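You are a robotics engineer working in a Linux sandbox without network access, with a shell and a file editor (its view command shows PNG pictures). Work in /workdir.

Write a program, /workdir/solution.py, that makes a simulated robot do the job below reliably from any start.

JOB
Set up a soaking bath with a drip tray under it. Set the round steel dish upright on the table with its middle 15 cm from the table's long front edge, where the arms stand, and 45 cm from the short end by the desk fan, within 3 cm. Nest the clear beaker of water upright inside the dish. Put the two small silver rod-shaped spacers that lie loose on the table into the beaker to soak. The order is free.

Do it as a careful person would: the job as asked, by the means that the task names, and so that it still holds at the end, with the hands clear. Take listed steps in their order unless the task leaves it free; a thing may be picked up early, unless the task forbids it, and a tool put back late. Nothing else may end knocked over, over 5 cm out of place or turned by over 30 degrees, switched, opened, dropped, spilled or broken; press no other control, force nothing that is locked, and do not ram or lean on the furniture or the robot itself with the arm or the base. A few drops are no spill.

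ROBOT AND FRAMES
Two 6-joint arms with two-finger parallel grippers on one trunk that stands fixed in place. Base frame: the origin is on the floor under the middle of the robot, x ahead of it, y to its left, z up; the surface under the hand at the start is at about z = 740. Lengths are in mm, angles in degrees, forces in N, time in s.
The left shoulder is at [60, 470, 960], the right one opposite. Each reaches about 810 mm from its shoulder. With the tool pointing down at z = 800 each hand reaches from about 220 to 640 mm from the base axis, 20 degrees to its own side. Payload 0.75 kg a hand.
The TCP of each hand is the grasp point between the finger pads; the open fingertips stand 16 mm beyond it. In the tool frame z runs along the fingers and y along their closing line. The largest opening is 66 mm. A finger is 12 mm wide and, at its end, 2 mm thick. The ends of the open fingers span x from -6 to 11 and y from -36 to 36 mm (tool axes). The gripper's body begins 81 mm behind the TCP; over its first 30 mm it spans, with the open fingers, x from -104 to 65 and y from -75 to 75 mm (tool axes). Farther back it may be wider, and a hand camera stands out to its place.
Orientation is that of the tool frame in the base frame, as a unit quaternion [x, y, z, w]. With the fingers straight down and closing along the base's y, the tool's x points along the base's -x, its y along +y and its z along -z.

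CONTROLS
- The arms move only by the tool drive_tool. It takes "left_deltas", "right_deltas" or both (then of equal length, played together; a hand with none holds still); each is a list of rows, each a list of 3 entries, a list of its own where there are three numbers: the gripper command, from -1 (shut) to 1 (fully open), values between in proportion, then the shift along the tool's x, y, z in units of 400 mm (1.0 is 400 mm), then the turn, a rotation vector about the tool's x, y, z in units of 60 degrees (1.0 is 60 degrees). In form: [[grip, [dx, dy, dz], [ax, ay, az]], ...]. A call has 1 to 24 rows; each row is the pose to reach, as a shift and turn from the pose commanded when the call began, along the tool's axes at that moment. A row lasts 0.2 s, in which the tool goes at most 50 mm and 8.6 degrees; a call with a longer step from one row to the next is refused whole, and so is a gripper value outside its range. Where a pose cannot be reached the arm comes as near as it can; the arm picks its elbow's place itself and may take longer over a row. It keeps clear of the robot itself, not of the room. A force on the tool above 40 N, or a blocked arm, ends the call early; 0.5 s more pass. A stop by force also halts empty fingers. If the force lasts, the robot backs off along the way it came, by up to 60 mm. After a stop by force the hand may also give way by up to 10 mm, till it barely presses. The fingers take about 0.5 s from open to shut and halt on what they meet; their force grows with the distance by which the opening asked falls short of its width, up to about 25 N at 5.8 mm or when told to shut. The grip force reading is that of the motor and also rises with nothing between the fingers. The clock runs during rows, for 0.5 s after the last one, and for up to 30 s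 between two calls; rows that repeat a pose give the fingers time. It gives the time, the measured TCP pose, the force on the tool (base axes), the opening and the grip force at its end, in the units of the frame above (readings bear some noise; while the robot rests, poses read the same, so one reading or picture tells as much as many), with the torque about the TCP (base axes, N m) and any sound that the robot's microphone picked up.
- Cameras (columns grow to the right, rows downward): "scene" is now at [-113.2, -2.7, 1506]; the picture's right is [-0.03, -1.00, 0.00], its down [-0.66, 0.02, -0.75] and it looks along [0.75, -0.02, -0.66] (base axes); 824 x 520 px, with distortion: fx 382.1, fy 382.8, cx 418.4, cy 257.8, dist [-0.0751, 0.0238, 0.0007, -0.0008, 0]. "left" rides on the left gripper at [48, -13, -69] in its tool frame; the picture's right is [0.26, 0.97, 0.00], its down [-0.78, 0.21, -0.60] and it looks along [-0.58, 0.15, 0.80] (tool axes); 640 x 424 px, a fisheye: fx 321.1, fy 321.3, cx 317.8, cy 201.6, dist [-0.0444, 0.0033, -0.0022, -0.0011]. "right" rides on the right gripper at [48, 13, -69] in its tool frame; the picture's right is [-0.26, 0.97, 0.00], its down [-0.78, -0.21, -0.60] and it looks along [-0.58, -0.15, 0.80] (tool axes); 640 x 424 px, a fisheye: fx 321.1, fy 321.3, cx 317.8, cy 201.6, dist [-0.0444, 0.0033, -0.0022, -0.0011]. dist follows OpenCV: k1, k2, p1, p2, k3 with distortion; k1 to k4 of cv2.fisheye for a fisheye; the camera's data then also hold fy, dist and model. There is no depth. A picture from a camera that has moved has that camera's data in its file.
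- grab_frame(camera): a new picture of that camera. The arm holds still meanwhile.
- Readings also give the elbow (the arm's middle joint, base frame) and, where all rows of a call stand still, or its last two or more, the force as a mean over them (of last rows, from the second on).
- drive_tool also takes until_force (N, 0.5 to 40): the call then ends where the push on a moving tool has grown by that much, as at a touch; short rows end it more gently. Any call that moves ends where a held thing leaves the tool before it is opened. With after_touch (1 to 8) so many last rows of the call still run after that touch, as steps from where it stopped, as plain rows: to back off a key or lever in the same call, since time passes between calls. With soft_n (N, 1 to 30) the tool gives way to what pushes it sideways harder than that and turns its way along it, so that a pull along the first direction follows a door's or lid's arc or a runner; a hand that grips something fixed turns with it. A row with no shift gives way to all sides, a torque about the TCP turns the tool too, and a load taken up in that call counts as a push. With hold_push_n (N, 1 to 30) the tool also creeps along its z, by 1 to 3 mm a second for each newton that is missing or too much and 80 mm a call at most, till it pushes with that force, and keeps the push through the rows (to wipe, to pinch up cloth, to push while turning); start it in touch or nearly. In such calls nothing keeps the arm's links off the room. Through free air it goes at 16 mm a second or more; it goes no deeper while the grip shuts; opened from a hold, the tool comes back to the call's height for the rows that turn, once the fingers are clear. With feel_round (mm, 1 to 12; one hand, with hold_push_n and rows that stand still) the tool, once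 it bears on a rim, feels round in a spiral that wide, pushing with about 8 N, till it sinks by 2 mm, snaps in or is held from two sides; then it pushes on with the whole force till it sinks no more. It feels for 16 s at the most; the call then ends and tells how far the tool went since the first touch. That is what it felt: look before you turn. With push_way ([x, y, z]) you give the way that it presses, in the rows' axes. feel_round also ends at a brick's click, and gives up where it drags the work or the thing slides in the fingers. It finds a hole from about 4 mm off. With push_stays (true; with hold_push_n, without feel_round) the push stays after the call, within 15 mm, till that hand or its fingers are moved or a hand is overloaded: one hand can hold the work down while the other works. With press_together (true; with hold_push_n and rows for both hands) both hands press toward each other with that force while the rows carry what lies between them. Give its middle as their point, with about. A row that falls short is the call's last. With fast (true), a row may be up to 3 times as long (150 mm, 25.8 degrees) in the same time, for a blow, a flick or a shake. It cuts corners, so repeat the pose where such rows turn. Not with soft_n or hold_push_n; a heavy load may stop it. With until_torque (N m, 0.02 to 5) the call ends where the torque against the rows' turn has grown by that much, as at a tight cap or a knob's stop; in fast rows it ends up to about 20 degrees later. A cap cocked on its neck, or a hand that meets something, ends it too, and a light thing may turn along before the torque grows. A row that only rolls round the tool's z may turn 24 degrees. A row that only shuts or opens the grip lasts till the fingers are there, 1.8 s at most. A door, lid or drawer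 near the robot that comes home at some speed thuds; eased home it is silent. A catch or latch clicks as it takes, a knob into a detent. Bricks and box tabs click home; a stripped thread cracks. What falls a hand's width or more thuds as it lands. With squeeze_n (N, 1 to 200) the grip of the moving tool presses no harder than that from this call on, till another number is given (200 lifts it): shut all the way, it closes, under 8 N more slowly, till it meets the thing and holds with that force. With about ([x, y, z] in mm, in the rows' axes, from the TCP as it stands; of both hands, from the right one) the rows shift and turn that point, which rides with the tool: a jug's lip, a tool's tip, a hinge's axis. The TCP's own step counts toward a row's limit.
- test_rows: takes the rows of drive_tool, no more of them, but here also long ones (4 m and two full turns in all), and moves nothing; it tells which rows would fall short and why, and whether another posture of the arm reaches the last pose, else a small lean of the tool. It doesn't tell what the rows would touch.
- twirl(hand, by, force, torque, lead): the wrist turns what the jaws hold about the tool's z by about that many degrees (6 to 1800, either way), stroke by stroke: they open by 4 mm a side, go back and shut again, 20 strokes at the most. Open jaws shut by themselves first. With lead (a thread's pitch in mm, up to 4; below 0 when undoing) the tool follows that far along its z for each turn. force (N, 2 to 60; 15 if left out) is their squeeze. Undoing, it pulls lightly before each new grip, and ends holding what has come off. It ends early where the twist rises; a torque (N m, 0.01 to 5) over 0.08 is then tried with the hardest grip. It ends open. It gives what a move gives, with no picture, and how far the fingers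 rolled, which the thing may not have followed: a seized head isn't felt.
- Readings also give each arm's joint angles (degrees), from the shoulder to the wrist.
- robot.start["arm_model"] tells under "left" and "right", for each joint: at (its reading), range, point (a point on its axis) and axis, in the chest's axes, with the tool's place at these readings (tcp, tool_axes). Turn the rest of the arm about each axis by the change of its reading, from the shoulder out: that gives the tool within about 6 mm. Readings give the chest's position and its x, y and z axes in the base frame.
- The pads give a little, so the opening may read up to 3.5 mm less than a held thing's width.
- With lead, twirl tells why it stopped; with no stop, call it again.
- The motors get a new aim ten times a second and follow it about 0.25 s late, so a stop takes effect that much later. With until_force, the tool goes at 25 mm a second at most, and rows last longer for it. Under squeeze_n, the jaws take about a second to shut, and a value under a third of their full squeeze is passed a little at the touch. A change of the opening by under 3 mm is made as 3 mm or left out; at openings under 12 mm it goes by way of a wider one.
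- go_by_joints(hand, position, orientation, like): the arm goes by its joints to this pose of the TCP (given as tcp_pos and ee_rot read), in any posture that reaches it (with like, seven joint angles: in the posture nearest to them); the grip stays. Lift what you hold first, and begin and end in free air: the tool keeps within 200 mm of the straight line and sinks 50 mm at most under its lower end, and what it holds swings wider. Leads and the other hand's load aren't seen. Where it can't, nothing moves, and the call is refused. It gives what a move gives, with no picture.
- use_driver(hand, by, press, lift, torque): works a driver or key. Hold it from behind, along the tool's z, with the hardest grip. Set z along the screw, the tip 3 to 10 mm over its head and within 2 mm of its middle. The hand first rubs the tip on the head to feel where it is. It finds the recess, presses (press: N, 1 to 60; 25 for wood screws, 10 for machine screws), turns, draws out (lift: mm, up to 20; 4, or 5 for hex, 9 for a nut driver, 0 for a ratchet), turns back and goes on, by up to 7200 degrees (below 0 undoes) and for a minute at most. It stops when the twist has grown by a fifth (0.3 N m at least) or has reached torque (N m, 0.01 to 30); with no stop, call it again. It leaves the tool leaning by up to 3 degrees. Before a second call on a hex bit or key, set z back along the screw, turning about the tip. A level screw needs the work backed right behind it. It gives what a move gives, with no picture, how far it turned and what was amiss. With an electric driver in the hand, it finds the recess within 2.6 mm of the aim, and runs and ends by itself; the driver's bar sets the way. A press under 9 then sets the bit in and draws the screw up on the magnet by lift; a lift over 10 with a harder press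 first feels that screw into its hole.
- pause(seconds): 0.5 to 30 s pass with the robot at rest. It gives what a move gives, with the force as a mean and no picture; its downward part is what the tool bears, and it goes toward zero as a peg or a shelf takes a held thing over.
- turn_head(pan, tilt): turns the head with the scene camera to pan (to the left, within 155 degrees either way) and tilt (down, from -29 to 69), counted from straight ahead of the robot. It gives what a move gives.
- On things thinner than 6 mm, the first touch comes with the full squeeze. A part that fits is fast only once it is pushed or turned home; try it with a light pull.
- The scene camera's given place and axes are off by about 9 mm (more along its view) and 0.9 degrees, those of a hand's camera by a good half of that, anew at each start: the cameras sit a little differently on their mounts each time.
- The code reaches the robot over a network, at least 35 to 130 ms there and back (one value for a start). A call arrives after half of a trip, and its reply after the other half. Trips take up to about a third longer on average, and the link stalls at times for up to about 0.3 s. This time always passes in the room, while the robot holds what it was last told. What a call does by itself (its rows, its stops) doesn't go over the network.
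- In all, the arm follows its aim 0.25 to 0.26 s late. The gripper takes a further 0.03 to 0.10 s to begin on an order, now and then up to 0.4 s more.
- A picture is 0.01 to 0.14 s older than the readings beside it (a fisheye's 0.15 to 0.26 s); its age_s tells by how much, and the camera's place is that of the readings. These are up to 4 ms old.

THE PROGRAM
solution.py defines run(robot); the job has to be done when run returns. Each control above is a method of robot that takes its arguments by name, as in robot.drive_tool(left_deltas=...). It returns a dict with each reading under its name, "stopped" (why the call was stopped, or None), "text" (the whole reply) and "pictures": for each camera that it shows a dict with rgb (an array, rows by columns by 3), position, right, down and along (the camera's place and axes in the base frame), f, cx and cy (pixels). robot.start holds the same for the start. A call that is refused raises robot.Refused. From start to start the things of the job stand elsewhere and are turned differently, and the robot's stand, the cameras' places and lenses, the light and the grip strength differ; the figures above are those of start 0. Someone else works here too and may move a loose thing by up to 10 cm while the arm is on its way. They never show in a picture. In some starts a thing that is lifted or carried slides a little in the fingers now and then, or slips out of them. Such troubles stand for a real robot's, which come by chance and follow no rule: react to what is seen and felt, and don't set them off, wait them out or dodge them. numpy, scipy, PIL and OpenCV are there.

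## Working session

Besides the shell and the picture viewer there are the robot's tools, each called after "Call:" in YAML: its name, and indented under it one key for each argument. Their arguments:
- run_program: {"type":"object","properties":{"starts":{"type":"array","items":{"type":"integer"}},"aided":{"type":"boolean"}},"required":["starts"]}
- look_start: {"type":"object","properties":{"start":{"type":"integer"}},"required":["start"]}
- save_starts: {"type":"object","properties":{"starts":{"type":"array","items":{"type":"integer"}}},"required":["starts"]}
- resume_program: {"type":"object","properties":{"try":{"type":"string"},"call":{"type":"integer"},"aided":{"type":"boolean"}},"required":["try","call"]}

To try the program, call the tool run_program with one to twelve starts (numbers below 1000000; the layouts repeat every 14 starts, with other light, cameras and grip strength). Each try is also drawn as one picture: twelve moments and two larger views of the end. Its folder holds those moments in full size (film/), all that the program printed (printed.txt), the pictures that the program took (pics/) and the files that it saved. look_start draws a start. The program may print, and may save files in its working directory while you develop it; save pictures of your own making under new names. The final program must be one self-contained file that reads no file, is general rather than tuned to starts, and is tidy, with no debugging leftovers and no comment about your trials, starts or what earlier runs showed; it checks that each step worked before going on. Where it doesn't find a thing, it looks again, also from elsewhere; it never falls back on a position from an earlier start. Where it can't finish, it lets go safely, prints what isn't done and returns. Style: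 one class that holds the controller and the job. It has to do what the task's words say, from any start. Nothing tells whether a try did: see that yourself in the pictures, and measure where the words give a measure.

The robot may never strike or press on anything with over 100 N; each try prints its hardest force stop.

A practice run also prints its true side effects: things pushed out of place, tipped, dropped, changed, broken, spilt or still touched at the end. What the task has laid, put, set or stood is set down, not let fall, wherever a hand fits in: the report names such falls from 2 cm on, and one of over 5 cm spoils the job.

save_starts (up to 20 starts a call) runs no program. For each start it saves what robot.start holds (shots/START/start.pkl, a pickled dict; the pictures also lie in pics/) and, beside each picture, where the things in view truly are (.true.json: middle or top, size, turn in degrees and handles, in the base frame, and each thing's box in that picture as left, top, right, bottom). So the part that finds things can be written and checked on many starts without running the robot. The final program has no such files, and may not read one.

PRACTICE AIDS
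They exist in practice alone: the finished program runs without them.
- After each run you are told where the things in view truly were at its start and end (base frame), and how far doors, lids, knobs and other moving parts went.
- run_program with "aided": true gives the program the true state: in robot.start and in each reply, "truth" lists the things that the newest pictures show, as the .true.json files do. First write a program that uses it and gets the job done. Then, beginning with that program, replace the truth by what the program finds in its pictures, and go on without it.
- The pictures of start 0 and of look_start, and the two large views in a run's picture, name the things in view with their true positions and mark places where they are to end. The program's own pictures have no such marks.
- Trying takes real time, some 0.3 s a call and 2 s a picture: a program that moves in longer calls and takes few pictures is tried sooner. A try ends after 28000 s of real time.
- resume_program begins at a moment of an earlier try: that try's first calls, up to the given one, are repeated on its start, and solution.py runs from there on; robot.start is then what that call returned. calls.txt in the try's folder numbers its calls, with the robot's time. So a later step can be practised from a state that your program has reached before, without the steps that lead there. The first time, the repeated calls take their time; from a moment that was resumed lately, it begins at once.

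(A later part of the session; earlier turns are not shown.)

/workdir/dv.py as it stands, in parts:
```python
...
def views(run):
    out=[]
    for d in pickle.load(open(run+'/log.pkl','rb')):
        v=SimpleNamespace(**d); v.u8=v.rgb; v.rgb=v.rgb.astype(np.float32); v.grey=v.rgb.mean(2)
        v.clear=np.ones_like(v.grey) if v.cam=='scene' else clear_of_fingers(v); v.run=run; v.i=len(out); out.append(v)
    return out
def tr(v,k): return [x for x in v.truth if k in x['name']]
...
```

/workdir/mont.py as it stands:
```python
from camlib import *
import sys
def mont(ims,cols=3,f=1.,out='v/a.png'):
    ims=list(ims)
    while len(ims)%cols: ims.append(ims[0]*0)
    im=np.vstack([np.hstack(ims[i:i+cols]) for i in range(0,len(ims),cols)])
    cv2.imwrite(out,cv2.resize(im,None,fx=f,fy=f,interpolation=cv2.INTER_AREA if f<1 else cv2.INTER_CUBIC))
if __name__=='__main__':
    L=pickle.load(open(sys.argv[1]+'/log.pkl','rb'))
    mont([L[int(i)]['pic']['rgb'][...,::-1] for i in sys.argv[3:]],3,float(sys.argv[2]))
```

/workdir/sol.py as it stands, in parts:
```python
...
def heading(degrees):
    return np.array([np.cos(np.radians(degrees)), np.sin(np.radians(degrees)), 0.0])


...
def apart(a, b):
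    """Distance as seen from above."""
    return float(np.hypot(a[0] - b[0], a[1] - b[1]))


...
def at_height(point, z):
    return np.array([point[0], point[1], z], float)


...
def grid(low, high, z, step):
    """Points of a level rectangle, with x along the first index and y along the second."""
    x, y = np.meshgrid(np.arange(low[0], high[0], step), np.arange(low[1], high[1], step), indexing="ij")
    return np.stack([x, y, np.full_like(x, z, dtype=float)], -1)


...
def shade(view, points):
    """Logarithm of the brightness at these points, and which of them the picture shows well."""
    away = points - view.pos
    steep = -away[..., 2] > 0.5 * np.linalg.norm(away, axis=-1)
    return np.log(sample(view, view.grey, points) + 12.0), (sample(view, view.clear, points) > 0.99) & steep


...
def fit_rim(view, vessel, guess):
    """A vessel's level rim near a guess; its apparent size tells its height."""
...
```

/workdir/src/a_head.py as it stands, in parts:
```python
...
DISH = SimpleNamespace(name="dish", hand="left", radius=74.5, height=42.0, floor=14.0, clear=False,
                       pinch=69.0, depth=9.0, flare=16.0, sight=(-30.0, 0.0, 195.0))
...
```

View /workdir/v/a.png

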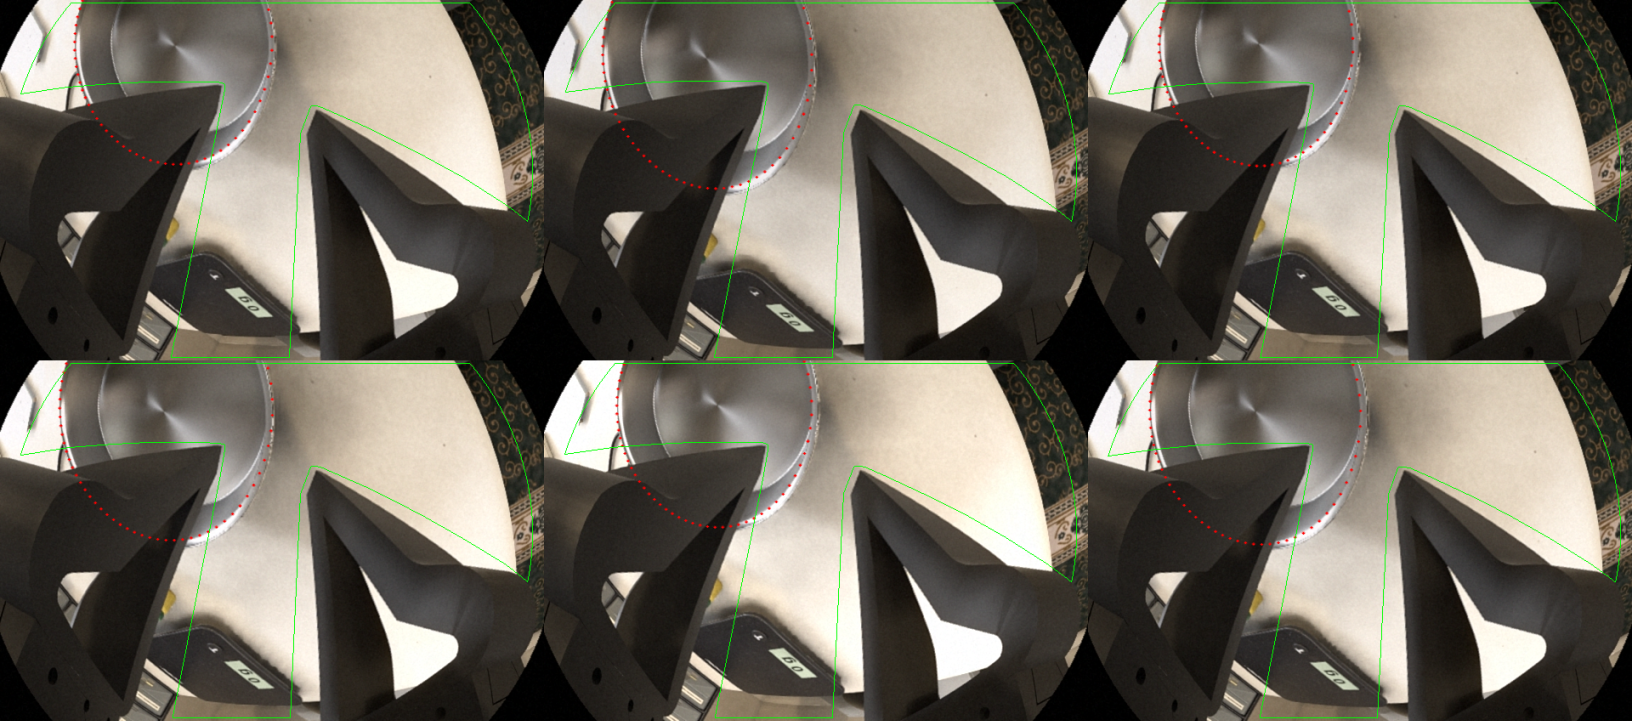

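```bash
cd /workdir && cat > t24.py <<'E'
from dv import *
rng=np.random.default_rng(0)
def likeness(a,b,centre,radius,shift=np.zeros(3)):
    P=grid(centre[:2]-radius-25,centre[:2]+radius+25,centre[2],3.0)
    la,sa=shade(a,P+shift); lb,sb=shade(b,P); m=sa&sb&(np.linalg.norm(P-centre,axis=-1)<radius+25)
    return np.corrcoef(la[m],lb[m])[0,1] if m.sum()>50 else 0
R=[]
for run in sorted(glob.glob('runs/01[013]_*')+glob.glob('runs/009_*')):
    V=views(run); last={}
    for v in V:
        d=tr(v,'dish')
        if not d or v.tag not in('inspect','confirm'): continue
        c=at_height(d[0]['centre'],782)
        if v.tag=='inspect':
            if apart(v.pos,c)<130 and v.pos[2]>1000 and not any(b['centre'][2]>795 for b in tr(v,'beaker')): last[v.cam]=(v,c)
        elif v.cam in last and apart(v.tcp,c)<115 and apart(last[v.cam][1],c)<3:
            a=last[v.cam][0]; c0=fit_rim(a,DISH,c).centre; r=fit_rim(v,DISH,c0)
            fa=[];fn=[]
            for k in range(6):
                sh=heading(rng.uniform(0,360))*rng.uniform(35,100); f=fit_rim(v,DISH,c0+sh); fa.append((f.support,f.shown)); fn.append(likeness(a,v,c0,74.5,sh))
            R.append((run[5:],v.i,v.cam,r.shown,r.support,likeness(a,v,c0,74.5),fa,fn))
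    del V
for r in sorted(R,key=lambda r:r[4])[:12]: print(r[:3],np.round(r[3:6],2).tolist())
print(len(R),'true ratio',np.round(np.percentile([r[4]/r[3] for r in R],[0,5,50]),2).tolist(),'ncc',np.round(np.percentile([r[5] for r in R],[0,5,50]),2).tolist())
F=np.array([x for r in R for x in r[6]]); N=np.array([x for r in R for x in r[7]])
print('moved: ncc',np.round(np.percentile(N,[50,80,90,95,100]),2).tolist())
for a,b in((.2,.55),(.12,.5),(.1,.45),(.08,.4)): print(a,b,'accept moved',round(np.mean(F[:,0]>=np.maximum(a,b*F[:,1])),2),'accept true',round(np.mean([r[4]>=max(a,b*r[3]) for r in R]),2))
E
timeout 560 python3 t24.py
```

```text
('013_start19', 76, 'left') [0.24, 0.05, 0.58]
('013_start19', 54, 'left') [0.26, 0.1, 0.58]
('013_start19', 79, 'left') [0.22, 0.12, 0.57]
('013_start19', 48, 'left') [0.24, 0.15, 0.59]
('013_start19', 51, 'left') [0.24, 0.16, 0.59]
('013_start19', 82, 'left') [0.23, 0.16, 0.58]
('013_start19', 57, 'left') [0.25, 0.18, 0.59]
('011_start8', 45, 'right') [0.31, 0.22, 0.74]
('013_start12', 58, 'left') [0.31, 0.22, 0.49]
('013_start19', 53, 'left') [0.32, 0.23, 0.64]
('013_start19', 85, 'left') [0.28, 0.23, 0.58]
('010_start1', 149, 'left') [0.39, 0.24, 0.59]
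56 true ratio [0.21, 0.61, 0.81] ncc [0.42, 0.57, 0.66]
moved: ncc [0.08, 0.35, 0.46, 0.51, 0.64]
0.2 0.55 accept moved 0.0 accept true 0.88
0.12 0.5 accept moved 0.01 accept true 0.96
0.1 0.45 accept moved 0.02 accept true 0.96
0.08 0.4 accept moved 0.04 accept true 0.96
```

```bash
cd /workdir && wc -l src/*.py && cat mk.sh && cat src/a_head.py src/b_geom.py
```

```text
   52 src/a_head.py
  112 src/b_geom.py
   98 src/c_calib.py
  183 src/d_see.py
  203 src/e_ctrl.py
  125 src/f_look.py
  283 src/g_job.py
    2 src/z_run.py
 1058 total
#!/bin/bash
# mk.sh [dev file]: build solution.py
cd /workdir
if [ -n "$1" ]; then cat src/[a-y]_*.py dev/hook.py $1 > solution.py; else cat src/[a-z]_*.py > solution.py; fi
cat src/[a-y]_*.py > sol.py
python3 -c "import ast;ast.parse(open('solution.py').read())"
"""Set up a soaking bath: dish at its place, beaker in the dish, two spacers in the beaker.

Lengths are in mm and angles in degrees. Each arm first calibrates its wrist and its camera from
a few pictures; every grasp and every release is then aimed with that arm's own camera.
"""
from types import SimpleNamespace

import cv2
import numpy as np
from scipy import ndimage, signal
from scipy.optimize import least_squares
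from scipy.spatial.transform import Rotation

# The job.
FROM_FRONT, FROM_END = 150.0, 450.0
CLOSE, NEAR_ENOUGH = 10.0, 18.0              # how near a place is aimed for, and how near will do
SPACER_COUNT = 2
TABLE_Z = 740.0

# The things. A vessel is pinched by its wall, `pinch` from its axis and `depth` under its rim; it is
# seen best at `sight` in tool axes.
DISH = SimpleNamespace(name="dish", hand="left", radius=74.5, height=42.0, floor=14.0, clear=False,
                       pinch=69.0, depth=9.0, flare=16.0, sight=(-30.0, 0.0, 195.0))
BEAKER = SimpleNamespace(name="beaker", hand="right", radius=34.7, height=95.0, clear=True,
                         pinch=34.0, depth=16.0, flare=0.0, sight=(8.0, 0.0, 110.0))
SPACER_LENGTH, SPACER_WIDTH = 20.0, 5.5
RELEASE_DEPTH = 30.0                         # this far into the beaker the fingers still have room to open

# The robot.
SIDE = {"left": 1.0, "right": -1.0}
JOINTS = [0, 1, 3, 4, 5, 6]
FULL_GAP = 66.0
TIP = 16.0                                   # the fingertips stand this far beyond the TCP
APEX = np.array([9.5, 1.0, TIP])             # fingertip corner next to the camera; y from the pad
PAD = np.array([3.0, 0.0, TIP])              # middle of the fingertips
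SPACER_GAP, WALL_GAP = 24.0, 32.0            # openings with which the fingers come to a grasp
LIFT, OVER_DISH = 16.0, DISH.height + 22.0   # a vessel is carried this high: over the table, over the dish
EMPTY_GAP, THIN_GAP = 1.2, 8.0               # shut fingers read between these on a wall or a spacer
SURVEY_SIGHT = (-25.0, 0.0, 240.0)           # where a spot of the table is, in tool axes, for an overview
COLUMNS = {"left": (110.0, 310.0), "right": (-110.0, -310.0)}            # y of the overviews
WIDE_COLUMNS = {"left": (220.0, -20.0), "right": (-480.0, -210.0, 10.0)}
SAFE_Z = TABLE_Z + 150.0                     # from here up the hand passes over everything
LEAD_UP = np.array([0.15, 0.45, 0.40, 0.0, 0.0, 0.2])        # command ahead of a rising joint
LEAD_DOWN = np.array([-0.15, -1.30, -0.35, 0.0, -0.3, -0.2])  # and of a falling one
ELBOW_LEAST = 34.0                           # a straighter elbow is too near its singularity
UP = np.array([0.0, 0.0, 1.0])


class Trouble(Exception):
    """A step did not work; the job looks again and goes on from what it sees."""


# ---------------------------------------------------------------- geometry

def turn(degrees):
    """Rotation matrix of a rotation vector given in degrees."""
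    return cv2.Rodrigues(np.radians(np.asarray(degrees, float)))[0]


def turn_of(matrix):
    return np.degrees(Rotation.from_matrix(matrix).as_rotvec())


def heading(degrees):
    return np.array([np.cos(np.radians(degrees)), np.sin(np.radians(degrees)), 0.0])


def bearing(vector):
    return float(np.degrees(np.arctan2(vector[1], vector[0])))


def wrapped(degrees, period=360.0):
    return (degrees + period / 2) % period - period / 2


def apart(a, b):
    """Distance as seen from above."""
    return float(np.hypot(a[0] - b[0], a[1] - b[1]))


def off_path(point, start, end):
    """Distance from a straight path, as seen from above."""
    way = (end - start)[:2]
    return apart(point, start[:2] + way * np.clip((point - start)[:2] @ way / (way @ way + 1e-9), 0.0, 1.0))


def at_height(point, z):
    return np.array([point[0], point[1], z], float)


def pointing(yaw=0.0, lean=0.0, toward=0.0):
    """Tool axes: fingers down, the camera facing `yaw`, the tips swung out by `lean` `toward`."""
    return turn(heading(toward - 90.0) * lean) @ turn(UP * yaw) @ np.diag([-1.0, 1.0, -1.0])


def circle(centre, radius, count=72):
    angles = np.linspace(0, 2 * np.pi, count, endpoint=False)
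    return centre + radius * np.stack([np.cos(angles), np.sin(angles), 0 * angles], -1)


def forward(arm, joints):
    """TCP, tool axes, joint axes and joint points that the motors would read at these joints."""
    rot, shift, axes, points = np.eye(3), np.zeros(3), [], []
    for axis, point, angle in zip(arm.axes, arm.points, joints - arm.zero):
        axes.append(rot @ axis)
        points.append(rot @ point + shift)
        step = turn(axis * angle)
        shift = shift + rot @ (point - step @ point)
        rot = rot @ step
    return rot @ arm.tcp + shift, rot @ arm.tool, np.array(axes), np.array(points)


def inverse(arm, pos, rot, joints, twist=(0.0, 0.0, 0.0)):
    """Joints near the given ones for a pose, with the wrist joints off by `twist`; else None."""
    joints = np.array(joints, float)
    for _ in range(40):
        tcp, tool, axes, points = forward(arm, joints)
        miss = np.r_[pos - tcp, 3.0 * turn_of(rot @ (turn(twist @ axes[3:]) @ tool).T)]
        if np.abs(miss).max() < 0.02:
            return joints
        jacobian = np.r_[np.radians(np.cross(axes, tcp - points)).T, 3.0 * axes.T]
        step = np.linalg.solve(jacobian.T @ jacobian + 1e-3 * np.eye(6), jacobian.T @ miss)
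        joints += step * min(1.0, 25.0 / np.abs(step).max())
    return None


def project(view, points):
    """Pixels of points in the base frame."""
    x, y, z = np.moveaxis((np.asarray(points, float) - view.pos) @ view.axes, -1, 0)
    if view.fisheye:
        radial = np.hypot(x, y) + 1e-9
        angle = np.arctan2(radial, z)
        scale = angle * np.polyval(np.r_[view.dist[3::-1], 1.0], np.minimum(angle, 1.5) ** 2) / radial
        u, v = x * scale, y * scale
    else:
        k1, k2, p1, p2, k3 = view.dist
        x, y = x / np.maximum(z, 1.0), y / np.maximum(z, 1.0)
        r2 = np.minimum(x * x + y * y, 4.0)
        scale = 1 + r2 * (k1 + r2 * (k2 + r2 * k3))
        u = x * scale + 2 * p1 * x * y + p2 * (r2 + 2 * x * x)
        v = y * scale + p1 * (r2 + 2 * y * y) + 2 * p2 * x * y
    return np.stack([u, v], -1) * view.matrix.diagonal()[:2] + view.matrix[:2, 2]


def rays(view, pixels):
    """Unit directions, in the base frame, of pixels."""
    undistort = cv2.fisheye.undistortPoints if view.fisheye else cv2.undistortPoints
    flat = undistort(np.asarray(pixels, float).reshape(-1, 1, 2), view.matrix, view.dist).reshape(-1, 2)
    out = np.c_[flat, np.ones(len(flat))] @ view.axes.T
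    return out / np.linalg.norm(out, axis=1, keepdims=True)


def sample(view, image, points):
    """Values of an image of this view at a two-dimensional array of points."""
    pixels = project(view, points).astype(np.float32)
    return cv2.remap(image, pixels[..., 0], pixels[..., 1], cv2.INTER_LINEAR)


def grid(low, high, z, step):
    """Points of a level rectangle, with x along the first index and y along the second."""
    x, y = np.meshgrid(np.arange(low[0], high[0], step), np.arange(low[1], high[1], step), indexing="ij")
    return np.stack([x, y, np.full_like(x, z, dtype=float)], -1)
```

```bash
cd /workdir && cat src/g_job.py src/z_run.py
```

```text
    # ------------------------------------------------------------ planning

    def spacer_grasp(self, rod, rims, margin=12.0):
        """Tool axes with which the right hand can take a spacer among these vessels, or None."""
        outward = bearing(rod.centre - self.arms["right"].points[1])
        yaws = sorted((rod.yaw, rod.yaw + 180.0), key=lambda yaw: abs(wrapped(yaw - outward / 2)))
        for lean in (0.0, 7.0, 14.0):
            for yaw in yaws:
                rot = pointing(yaw, lean, outward)
                pos = rod.centre - rot @ PAD
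                if (room(pos, rot, SPACER_GAP, rims) > margin
                        and all(self.posture("right", pos - back * rot[:, 2], rot) is not None for back in (0, 125))):
                    return rot
        return None

    def wall_grasp(self, vessel, rim, shifts):
        """The pose in which to pinch a vessel's wall so that it can be carried through these shifts."""
        outward, options = bearing(rim.centre + shifts[-1] - self.arms[vessel.hand].points[1]), []
        for side in range(-90, 91, 15):
            inward = outward + side
            if vessel is BEAKER and rim.spout is not None and abs(wrapped(inward + 180 - rim.spout)) < 40:
                continue
            for yaw in (inward - 90, inward + 90):
                for lean in (0.0, 8.0, 16.0):
                    rot = turn(heading(inward) * lean * -np.sign(side)) @ pointing(yaw, vessel.flare, inward)
                    pos = rim.centre - heading(inward) * vessel.pinch - vessel.depth * UP - rot[:, 0] * PAD[0]
                    options.append((8 * lean + abs(side) + abs(wrapped(yaw)) / 3, pos, rot))
        others = {name: centre for name, centre in self.rims.items() if name != vessel.name}
        for _, pos, rot in sorted(options, key=lambda option: option[0]):
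            ends = pos, pos + shifts[-1]
            passed = [pos + shift for shift in shifts] + [end - 70.0 * rot[:, 2] for end in ends]
            if (all(self.posture(vessel.hand, point, rot) is not None for point in passed)
                    and all(room(end, rot, WALL_GAP, others) > 8 for end in ends)):
                return pos, rot
        raise Trouble(f"there is no way to take the {vessel.name}")

    def in_dish(self, point):
        return apart(point, self.rims[DISH.name]) < DISH.radius - BEAKER.radius

    def route(self, vessel, start, end):
        """Shifts that carry a vessel just over the table, and the beaker over the dish's rim; the last sets it down."""
        way = at_height(end - start, 0.0)
        over = [share for share in np.linspace(0.0, 1.0, 41)
                if apart(start + share * way, self.rims[DISH.name]) < DISH.radius + BEAKER.radius + 20]
        if vessel is DISH or not over:
            return [LIFT * UP, way + LIFT * UP, way]
        table = -DISH.floor * self.in_dish(start) * UP
        low, high = table + LIFT * UP, table + OVER_DISH * UP
        before = [low, over[0] * way + low] if over[0] > 0 else []
        after = [over[-1] * way + low, way + low] if over[-1] < 1 else []
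        return (before + [over[0] * way + high, over[-1] * way + high] + after
                + [way + table + DISH.floor * self.in_dish(end) * UP])

    def blocks_dish(self, beaker, margin=25.0):
        return off_path(beaker, self.rims[DISH.name], self.goal) < DISH.radius + BEAKER.radius + margin

    def free_spot(self):
        """The nearest bare spot for the beaker that leaves the spacers and the dish's way free."""
        beaker = self.rims[BEAKER.name]
        spots = grid((self.corner[0] + 90, -600), (self.corner[0] + 200, -130), beaker[2], 25.0).reshape(-1, 3)
        for spot in sorted(spots, key=lambda spot: apart(spot, beaker)):
            if (apart(spot, beaker) > 40 and not self.blocks_dish(spot, 45.0) and is_bare(self.overview, spot, 45.0)
                    and all(self.spacer_grasp(rod, {BEAKER.name: spot}, 30.0) is not None for rod in self.spacers)):
                return spot
        raise Trouble("there is no free spot for the beaker")

    # ------------------------------------------------------------ handling

    def grip(self, hand, name, clearance):
        """Shut the fingers on something thin that passes over everything when lifted by `clearance`."""
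        pos, rot = self.pose(hand)
        self.held = SimpleNamespace(name=name, hand=hand, pos=pos, rot=rot, clearance=clearance)
        self.set_gap(hand, 0.0)
        self.check_hold()

    def check_hold(self):
        if not EMPTY_GAP <= self.gap(self.held.hand) <= THIN_GAP:
            raise Trouble(f"the {self.held.name} is not held as it should be")

    def let_go(self):
        """Open the fingers and draw them back."""
        hand = self.held.hand
        self.set_gap(hand, WALL_GAP)
        self.held = None
        pos, rot = self.pose(hand)
        self.move(hand, pos - 60.0 * rot[:, 2], speed=80.0)

    def carry(self, vessel, rim, target):
        """Take a vessel by its wall and stand it at a target."""
        hand = vessel.hand
        pos, rot = self.wall_grasp(vessel, rim, self.route(vessel, rim.centre, target))
        self.travel(hand, pos - rot[:, 2] * max(70.0, SAFE_Z - pos[2]), rot, WALL_GAP)
        self.move(hand, pos - rot[:, 2] * 55.0, rot)
        near = self.confirm(vessel, hand)
        pos = pos + near.level - rim.centre
        self.settle(hand, pos - rot[:, 2] * 40.0, rot, speed=80.0, within=2.5)
        self.confirm(vessel, hand)
        self.move(hand, pos, rot, speed=60.0, free=False)
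        if self.pose(hand)[0][2] > pos[2] + 8:
            raise Trouble(f"the fingers met the {vessel.name} too early")
        self.grip(hand, vessel.name, LIFT if vessel is DISH else OVER_DISH)
        pos, shifts = self.held.pos, self.route(vessel, near.level, target)
        for shift in shifts[:-1]:
            self.settle(hand, pos + shift, rot, speed=90.0, within=5.0)
            self.rims[vessel.name] = near.level + at_height(shift, 0.0)
            self.check_hold()
        if vessel is BEAKER and self.in_dish(target):
            self.confirm(DISH, hand)
        self.touch_down(hand, pos + shifts[-1], rot)
        if (self.pose(hand)[0] - pos - shifts[-1])[2] > 18:
            raise Trouble(f"the {vessel.name} came down on something")
        self.let_go()
        self.rims[vessel.name] = near.level + shifts[-1]

    def move_beaker_aside(self):
        self.park("left")
        rim = self.inspect(BEAKER)
        self.carry(BEAKER, rim, self.free_spot())
        self.inspect(BEAKER)

    def take_spacer(self, rod):
        """Take a spacer off the table, aiming anew from ever nearer."""
        rot = self.spacer_grasp(rod, self.rims)
        if rot is None:
            raise Trouble("the hand has no room at a spacer")
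        self.travel("right", rod.centre - rot @ PAD - 125.0 * rot[:, 2], rot, SPACER_GAP)
        seen = self.spacer_near(rod, 12.0)
        rot = turn(UP * wrapped(seen.yaw - rod.yaw, 180.0)) @ rot
        self.move("right", seen.centre - rot @ PAD - 45.0 * rot[:, 2], rot, speed=120.0)
        pos = self.spacer_near(seen, 8.0).centre - rot @ PAD - SPACER_WIDTH / 2 * UP
        self.settle("right", pos + 14.0 * UP, rot, speed=80.0, within=2.0)
        self.touch_down("right", pos, rot)
        self.grip("right", "spacer", 130.0)
        self.move("right", self.held.pos + 50.0 * UP, rot, speed=100.0)
        self.check_hold()

    def over_beaker(self, yaw):
        """Upright tool axes, near this yaw, with which the right hand reaches into the beaker."""
        for more in (0, 30, -30, 60, -60, 90, -90):
            rot = pointing(yaw + more)
            if all(self.posture("right", self.rims[BEAKER.name] + z * UP - rot @ PAD, rot) is not None
                   for z in (30.0, -RELEASE_DEPTH)):
                return rot
        return None

    def soak_spacer(self):
        """Lower the held spacer as far into the beaker as the fingers fit, and let go of it there."""
        pos, rot = self.pose("right")
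        beaker, rot = self.rims[BEAKER.name], self.over_beaker(bearing(-rot[:, 0]))
        if rot is None:
            raise Trouble("the hand does not reach into the beaker")
        beside = at_height(beaker + 95.0 * heading(bearing(pos - beaker)), pos[2])
        self.move("right", beside, rot, speed=150.0)
        self.travel("right", beaker + 20.0 * UP - rot @ PAD, rot, speed=150.0)
        self.check_hold()
        self.rims[BEAKER.name] = self.confirm(BEAKER, "right").centre
        mouth = self.rims[BEAKER.name] - rot @ PAD
        self.settle("right", mouth - 10.0 * UP, rot, speed=60.0, within=2.0)
        self.confirm(BEAKER, "right")
        self.move("right", mouth - RELEASE_DEPTH * UP, rot, speed=40.0, free=False)
        self.check_hold()
        self.set_gap("right", 12.0)
        self.set_gap("right", 0.0)
        if self.gap("right") < EMPTY_GAP:
            self.held = None
            self.soaking += 1
        self.move("right", mouth + 30.0 * UP, rot, speed=80.0)
        if self.held:
            raise Trouble("the spacer did not leave the fingers")

    def recover(self):
        """After a mishap, put back what is still held and lift the hands clear."""
        held = self.held
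        if held and self.gap(held.hand) >= EMPTY_GAP:
            if apart(self.pose(held.hand)[0], held.pos) > 15:
                self.rise(held.hand, held.pos[2] + held.clearance)
                self.move(held.hand, at_height(held.pos, self.pose(held.hand)[0][2]), held.rot, speed=90.0)
            self.touch_down(held.hand, held.pos, held.rot)
            self.let_go()
        self.held = None
        for hand in SIDE:
            self.rise(hand)

    # ------------------------------------------------------------ the job

    def prepare(self):
        """Calibrate both arms, measure the table and find the dish."""
        self.park("right")
        if "left" not in self.calibrated:
            self.calibrate("left")
        if self.goal is None:
            self.find_table()
        self.arms["left"].table_z = self.inspect(DISH).centre[2] - DISH.height
        self.park("left")
        self.calibrate("right")
        return True

    def soak_spacers(self):
        """Put the spacers into the beaker, moving that aside if the hand has no room beside it."""
        self.park("left")
        for wide in (False, True):
            self.find_spacers(wide)
            rim = self.inspect(BEAKER)
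            self.arms["right"].table_z = rim.centre[2] - BEAKER.height - DISH.floor * self.in_dish(rim.centre)
            while self.spacers:
                if self.over_beaker(0.0) is None or any(self.spacer_grasp(rod, self.rims) is None for rod in self.spacers):
                    self.move_beaker_aside()
                self.take_spacer(self.spacers.pop(0))
                self.soak_spacer()
            rim = self.inspect(BEAKER)
            covered = rods_in_beaker(rim.view, rim.centre)
            if self.soaking == SPACER_COUNT:
                return True
        return covered > SPACER_COUNT - 0.65

    def place_dish(self):
        """Stand the dish at its place, moving the beaker out of its way first."""
        if BEAKER.name not in self.rims:
            self.inspect(BEAKER)
        for _ in range(4):
            self.park("right")
            rim = self.inspect(DISH)
            self.note_rim(BEAKER, [rim.view])
            if apart(rim.centre, self.goal) < (NEAR_ENOUGH if self.in_dish(self.rims[BEAKER.name]) else CLOSE):
                return
            if self.blocks_dish(self.rims[BEAKER.name]):
                self.move_beaker_aside()
            else:
                self.carry(DISH, rim, self.goal)
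        raise Trouble("the dish is not at its place")

    def nest_beaker(self):
        """Stand the beaker in the middle of the dish."""
        self.park("left")
        for _ in range(3):
            dish = self.inspect(DISH, "right").centre
            if apart(dish, self.goal) > 2 * NEAR_ENOUGH:
                raise Trouble("the dish has left its place")
            rim = self.inspect(BEAKER)
            floor = dish[2] - DISH.height + DISH.floor
            if apart(rim.centre, dish) < NEAR_ENOUGH and abs(rim.centre[2] - BEAKER.height - floor) < 14:
                return
            self.carry(BEAKER, rim, dish)
        raise Trouble("the beaker does not stand in the dish")

    def stack_vessels(self):
        """Place the dish, nest the beaker in it, and see that the dish has stayed at its place."""
        self.place_dish()
        self.nest_beaker()
        self.park("right")
        if apart(self.inspect(DISH).centre, self.goal) > NEAR_ENOUGH:
            raise Trouble("the dish has left its place")
        return True

    def clear_hands(self):
        for hand in SIDE:
            self.park(hand)
        return True

    def attempt(self, step, tries):
        """Do a step, getting clear and starting it anew after each mishap; whether it was done."""
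        for _ in range(tries):
            try:
                self.recover()
                return step()
            except Trouble as trouble:
                print(f"Mishap: {trouble}.")
        return False

    def run(self):
        soaked = stacked = False
        if self.attempt(self.prepare, 3):
            for _ in range(2):
                soaked = self.attempt(self.soak_spacers, 8)
                stacked = self.attempt(self.stack_vessels, 8)
                if soaked:
                    break
        cleared = self.attempt(self.clear_hands, 3)
        for done, what in ((soaked, "both spacers in the beaker"), (cleared, "the hands clear"),
                           (stacked, "the dish at its place with the beaker in it")):
            print(f"{'Done' if done else 'NOT done'}: {what}.")


def run(robot):
    SoakingBath(robot).run()
```

```bash
cd /workdir && cat src/f_look.py
```

```text
    # ------------------------------------------------------------ looking

    def look_at(self, hand, point, sight=SURVEY_SIGHT, yaw=0.0):
        """A picture with the point at `sight` in tool axes, the tool leaning as far as reach demands."""
        outward = bearing(point - self.arms[hand].points[1])
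        for lean in (0.0, 8.0, 16.0, 24.0, 32.0):
            rot = pointing(yaw, lean, outward)
            if self.posture(hand, point - rot @ sight, rot) is not None:
                self.travel(hand, point - rot @ sight, rot, None if self.held else FULL_GAP)
                return self.look(hand)
        return None

    def survey(self, hand, wide=False):
        """Pictures of this hand's side of the table, one after the other; `wide` ones from other places."""
        first = 200.0 if self.corner is None else self.corner[0] + 50.0
        columns = WIDE_COLUMNS[hand] if wide else COLUMNS[hand]
        for count, y in enumerate(columns):
            for x in (0.0, 100.0, 200.0)[::-1 if count % 2 else 1]:
                view = self.look_at(hand, np.array([first + x + 30.0 * wide, y, TABLE_Z]), yaw=-30.0 * SIDE[hand] * wide)
                if view is not None:
                    yield view

    def strip(self, centre=None, reach=150.0):
        """The rectangle of the table in which the loose things can be, or its part around a point."""
        low, high = self.corner[:2] - [0.0, 1050.0], self.corner[:2] + [340.0, -10.0]
        if centre is None:
            return low, high
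        centre = np.clip(centre[:2], low, high)
        return np.maximum(low, centre - reach), np.minimum(high, centre + reach)

    def measure_edge(self, views, inside, outward, span, yaw):
        """Find a table's edge in these pictures, then measure it from nearly above, as it is rounded."""
        rough = find_edge(views, inside, outward, span)
        view = rough and self.look_at("left", rough[0] - 40.0 * rough[1], yaw=yaw)
        edge = view and find_edge([view], rough[0] - 40.0 * rough[1], outward, 80.0)
        return edge if edge and apart(edge[0], rough[0]) < 30 else None

    def find_table(self):
        """Measure the table's front edge and its end by the fan, and from them the dish's place."""
        views = []
        for wide in (False, True):
            views += self.survey("left", wide)
            front = self.measure_edge(views, np.array([430.0, 20.0, TABLE_Z]), 180.0, 200.0, -90.0)
            end = front and self.measure_edge(views, np.array([front[0][0] + 140.0, 180.0, TABLE_Z]), 90.0, 80.0, 0.0)
            if end:
                normals, offsets = np.array([front[1], end[1]])[:, :2], np.array([front[0] @ front[1], end[0] @ end[1]])
                self.corner = np.array([front[0][0], end[0][1], TABLE_Z])
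                self.goal = np.append(np.linalg.solve(normals, offsets - [FROM_FRONT, FROM_END]), TABLE_Z)
                self.note_rim(DISH, views)
                return
        raise Trouble("the table's edges were not found")

    def note_rim(self, vessel, views):
        """Remember where these pictures show a vessel best."""
        rims = [rim for rim in (find_rim(view, vessel, *self.strip()) for view in views) if rim]
        if rims:
            self.rims[vessel.name] = max(rims, key=lambda rim: rim.support).level

    def places_to_look(self, vessel, hand):
        """Where a vessel was, and then where new pictures show something like it."""
        if vessel.name in self.rims:
            yield self.rims[vessel.name]
        for wide in (False, True):
            for view in self.survey(hand, wide):
                rim = find_rim(view, vessel, *self.strip())
                if rim:
                    yield rim.level

    def inspect(self, vessel, hand=None):
        """Measure a vessel's rim from above, seeking it if it is not where it was."""
        hand = hand or vessel.hand
        for guess in self.places_to_look(vessel, hand):
            for _ in range(3):
                view = self.look_at(hand, guess, vessel.sight)
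                rim = view and find_rim(view, vessel, *self.strip(guess))
                if not rim:
                    break
                if apart(rim.centre, guess) < 15 and is_rim(vessel, rim, 0.5):
                    self.rims[vessel.name] = rim.centre
                    return rim
                guess = rim.level
        raise Trouble(f"the {vessel.name} was not found")

    def confirm(self, vessel, hand):
        """Look from where the hand is: measure a vessel's rim anew, if it still stands where it did."""
        rim = fit_rim(self.look(hand), vessel, self.rims[vessel.name])
        if not is_rim(vessel, rim, 0.2):
            raise Trouble(f"the {vessel.name} is no longer where it was")
        return rim

    def hidden(self, view, point):
        """Whether a vessel is in the line of sight to a point on the table."""
        return any(off_path(self.rims[vessel.name], point, crossing(view, point, self.rims[vessel.name][2]))
                   < vessel.radius for vessel in (DISH, BEAKER) if vessel.name in self.rims)

    def find_spacers(self, wide):
        """Look over the table for the beaker and for the spacers that are still to soak, the clearest first."""
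        self.overview = list(self.survey("right"))
        if wide:
            self.overview += self.survey("right", wide=True)
        if BEAKER.name not in self.rims:
            self.note_rim(BEAKER, self.overview)
        groups = []
        for view in self.overview:
            for rod in find_rods(view, *self.strip()):
                if not self.hidden(view, rod.centre):
                    group = next((group for group in groups if apart(group[0].centre, rod.centre) < 14), None)
                    if group is None:
                        groups.append([rod])
                    else:
                        group.append(rod)
        groups.sort(key=lambda group: -sum(rod.sharpness for rod in group))
        self.spacers = [max(group, key=lambda rod: rod.sharpness) for group in groups[:SPACER_COUNT - self.soaking]]

    def spacer_near(self, rod, reach):
        """Look from where the hand is, and measure a spacer anew."""
        view = self.look("right")
        seen = min(find_rods(view, *self.strip(rod.centre, reach)), default=None,
                   key=lambda other: apart(other.centre, rod.centre))
        if seen is None or apart(seen.centre, rod.centre) > reach:
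            seen = fit_rod(view, at_height(rod.centre, view.table_z + SPACER_WIDTH / 2))
        if seen.sharpness < 0.45 * max(1.0, rod.sharpness) or abs(wrapped(seen.yaw - rod.yaw, 180.0)) > 25:
            raise Trouble("the spacer is no longer where it was")
        return seen
```

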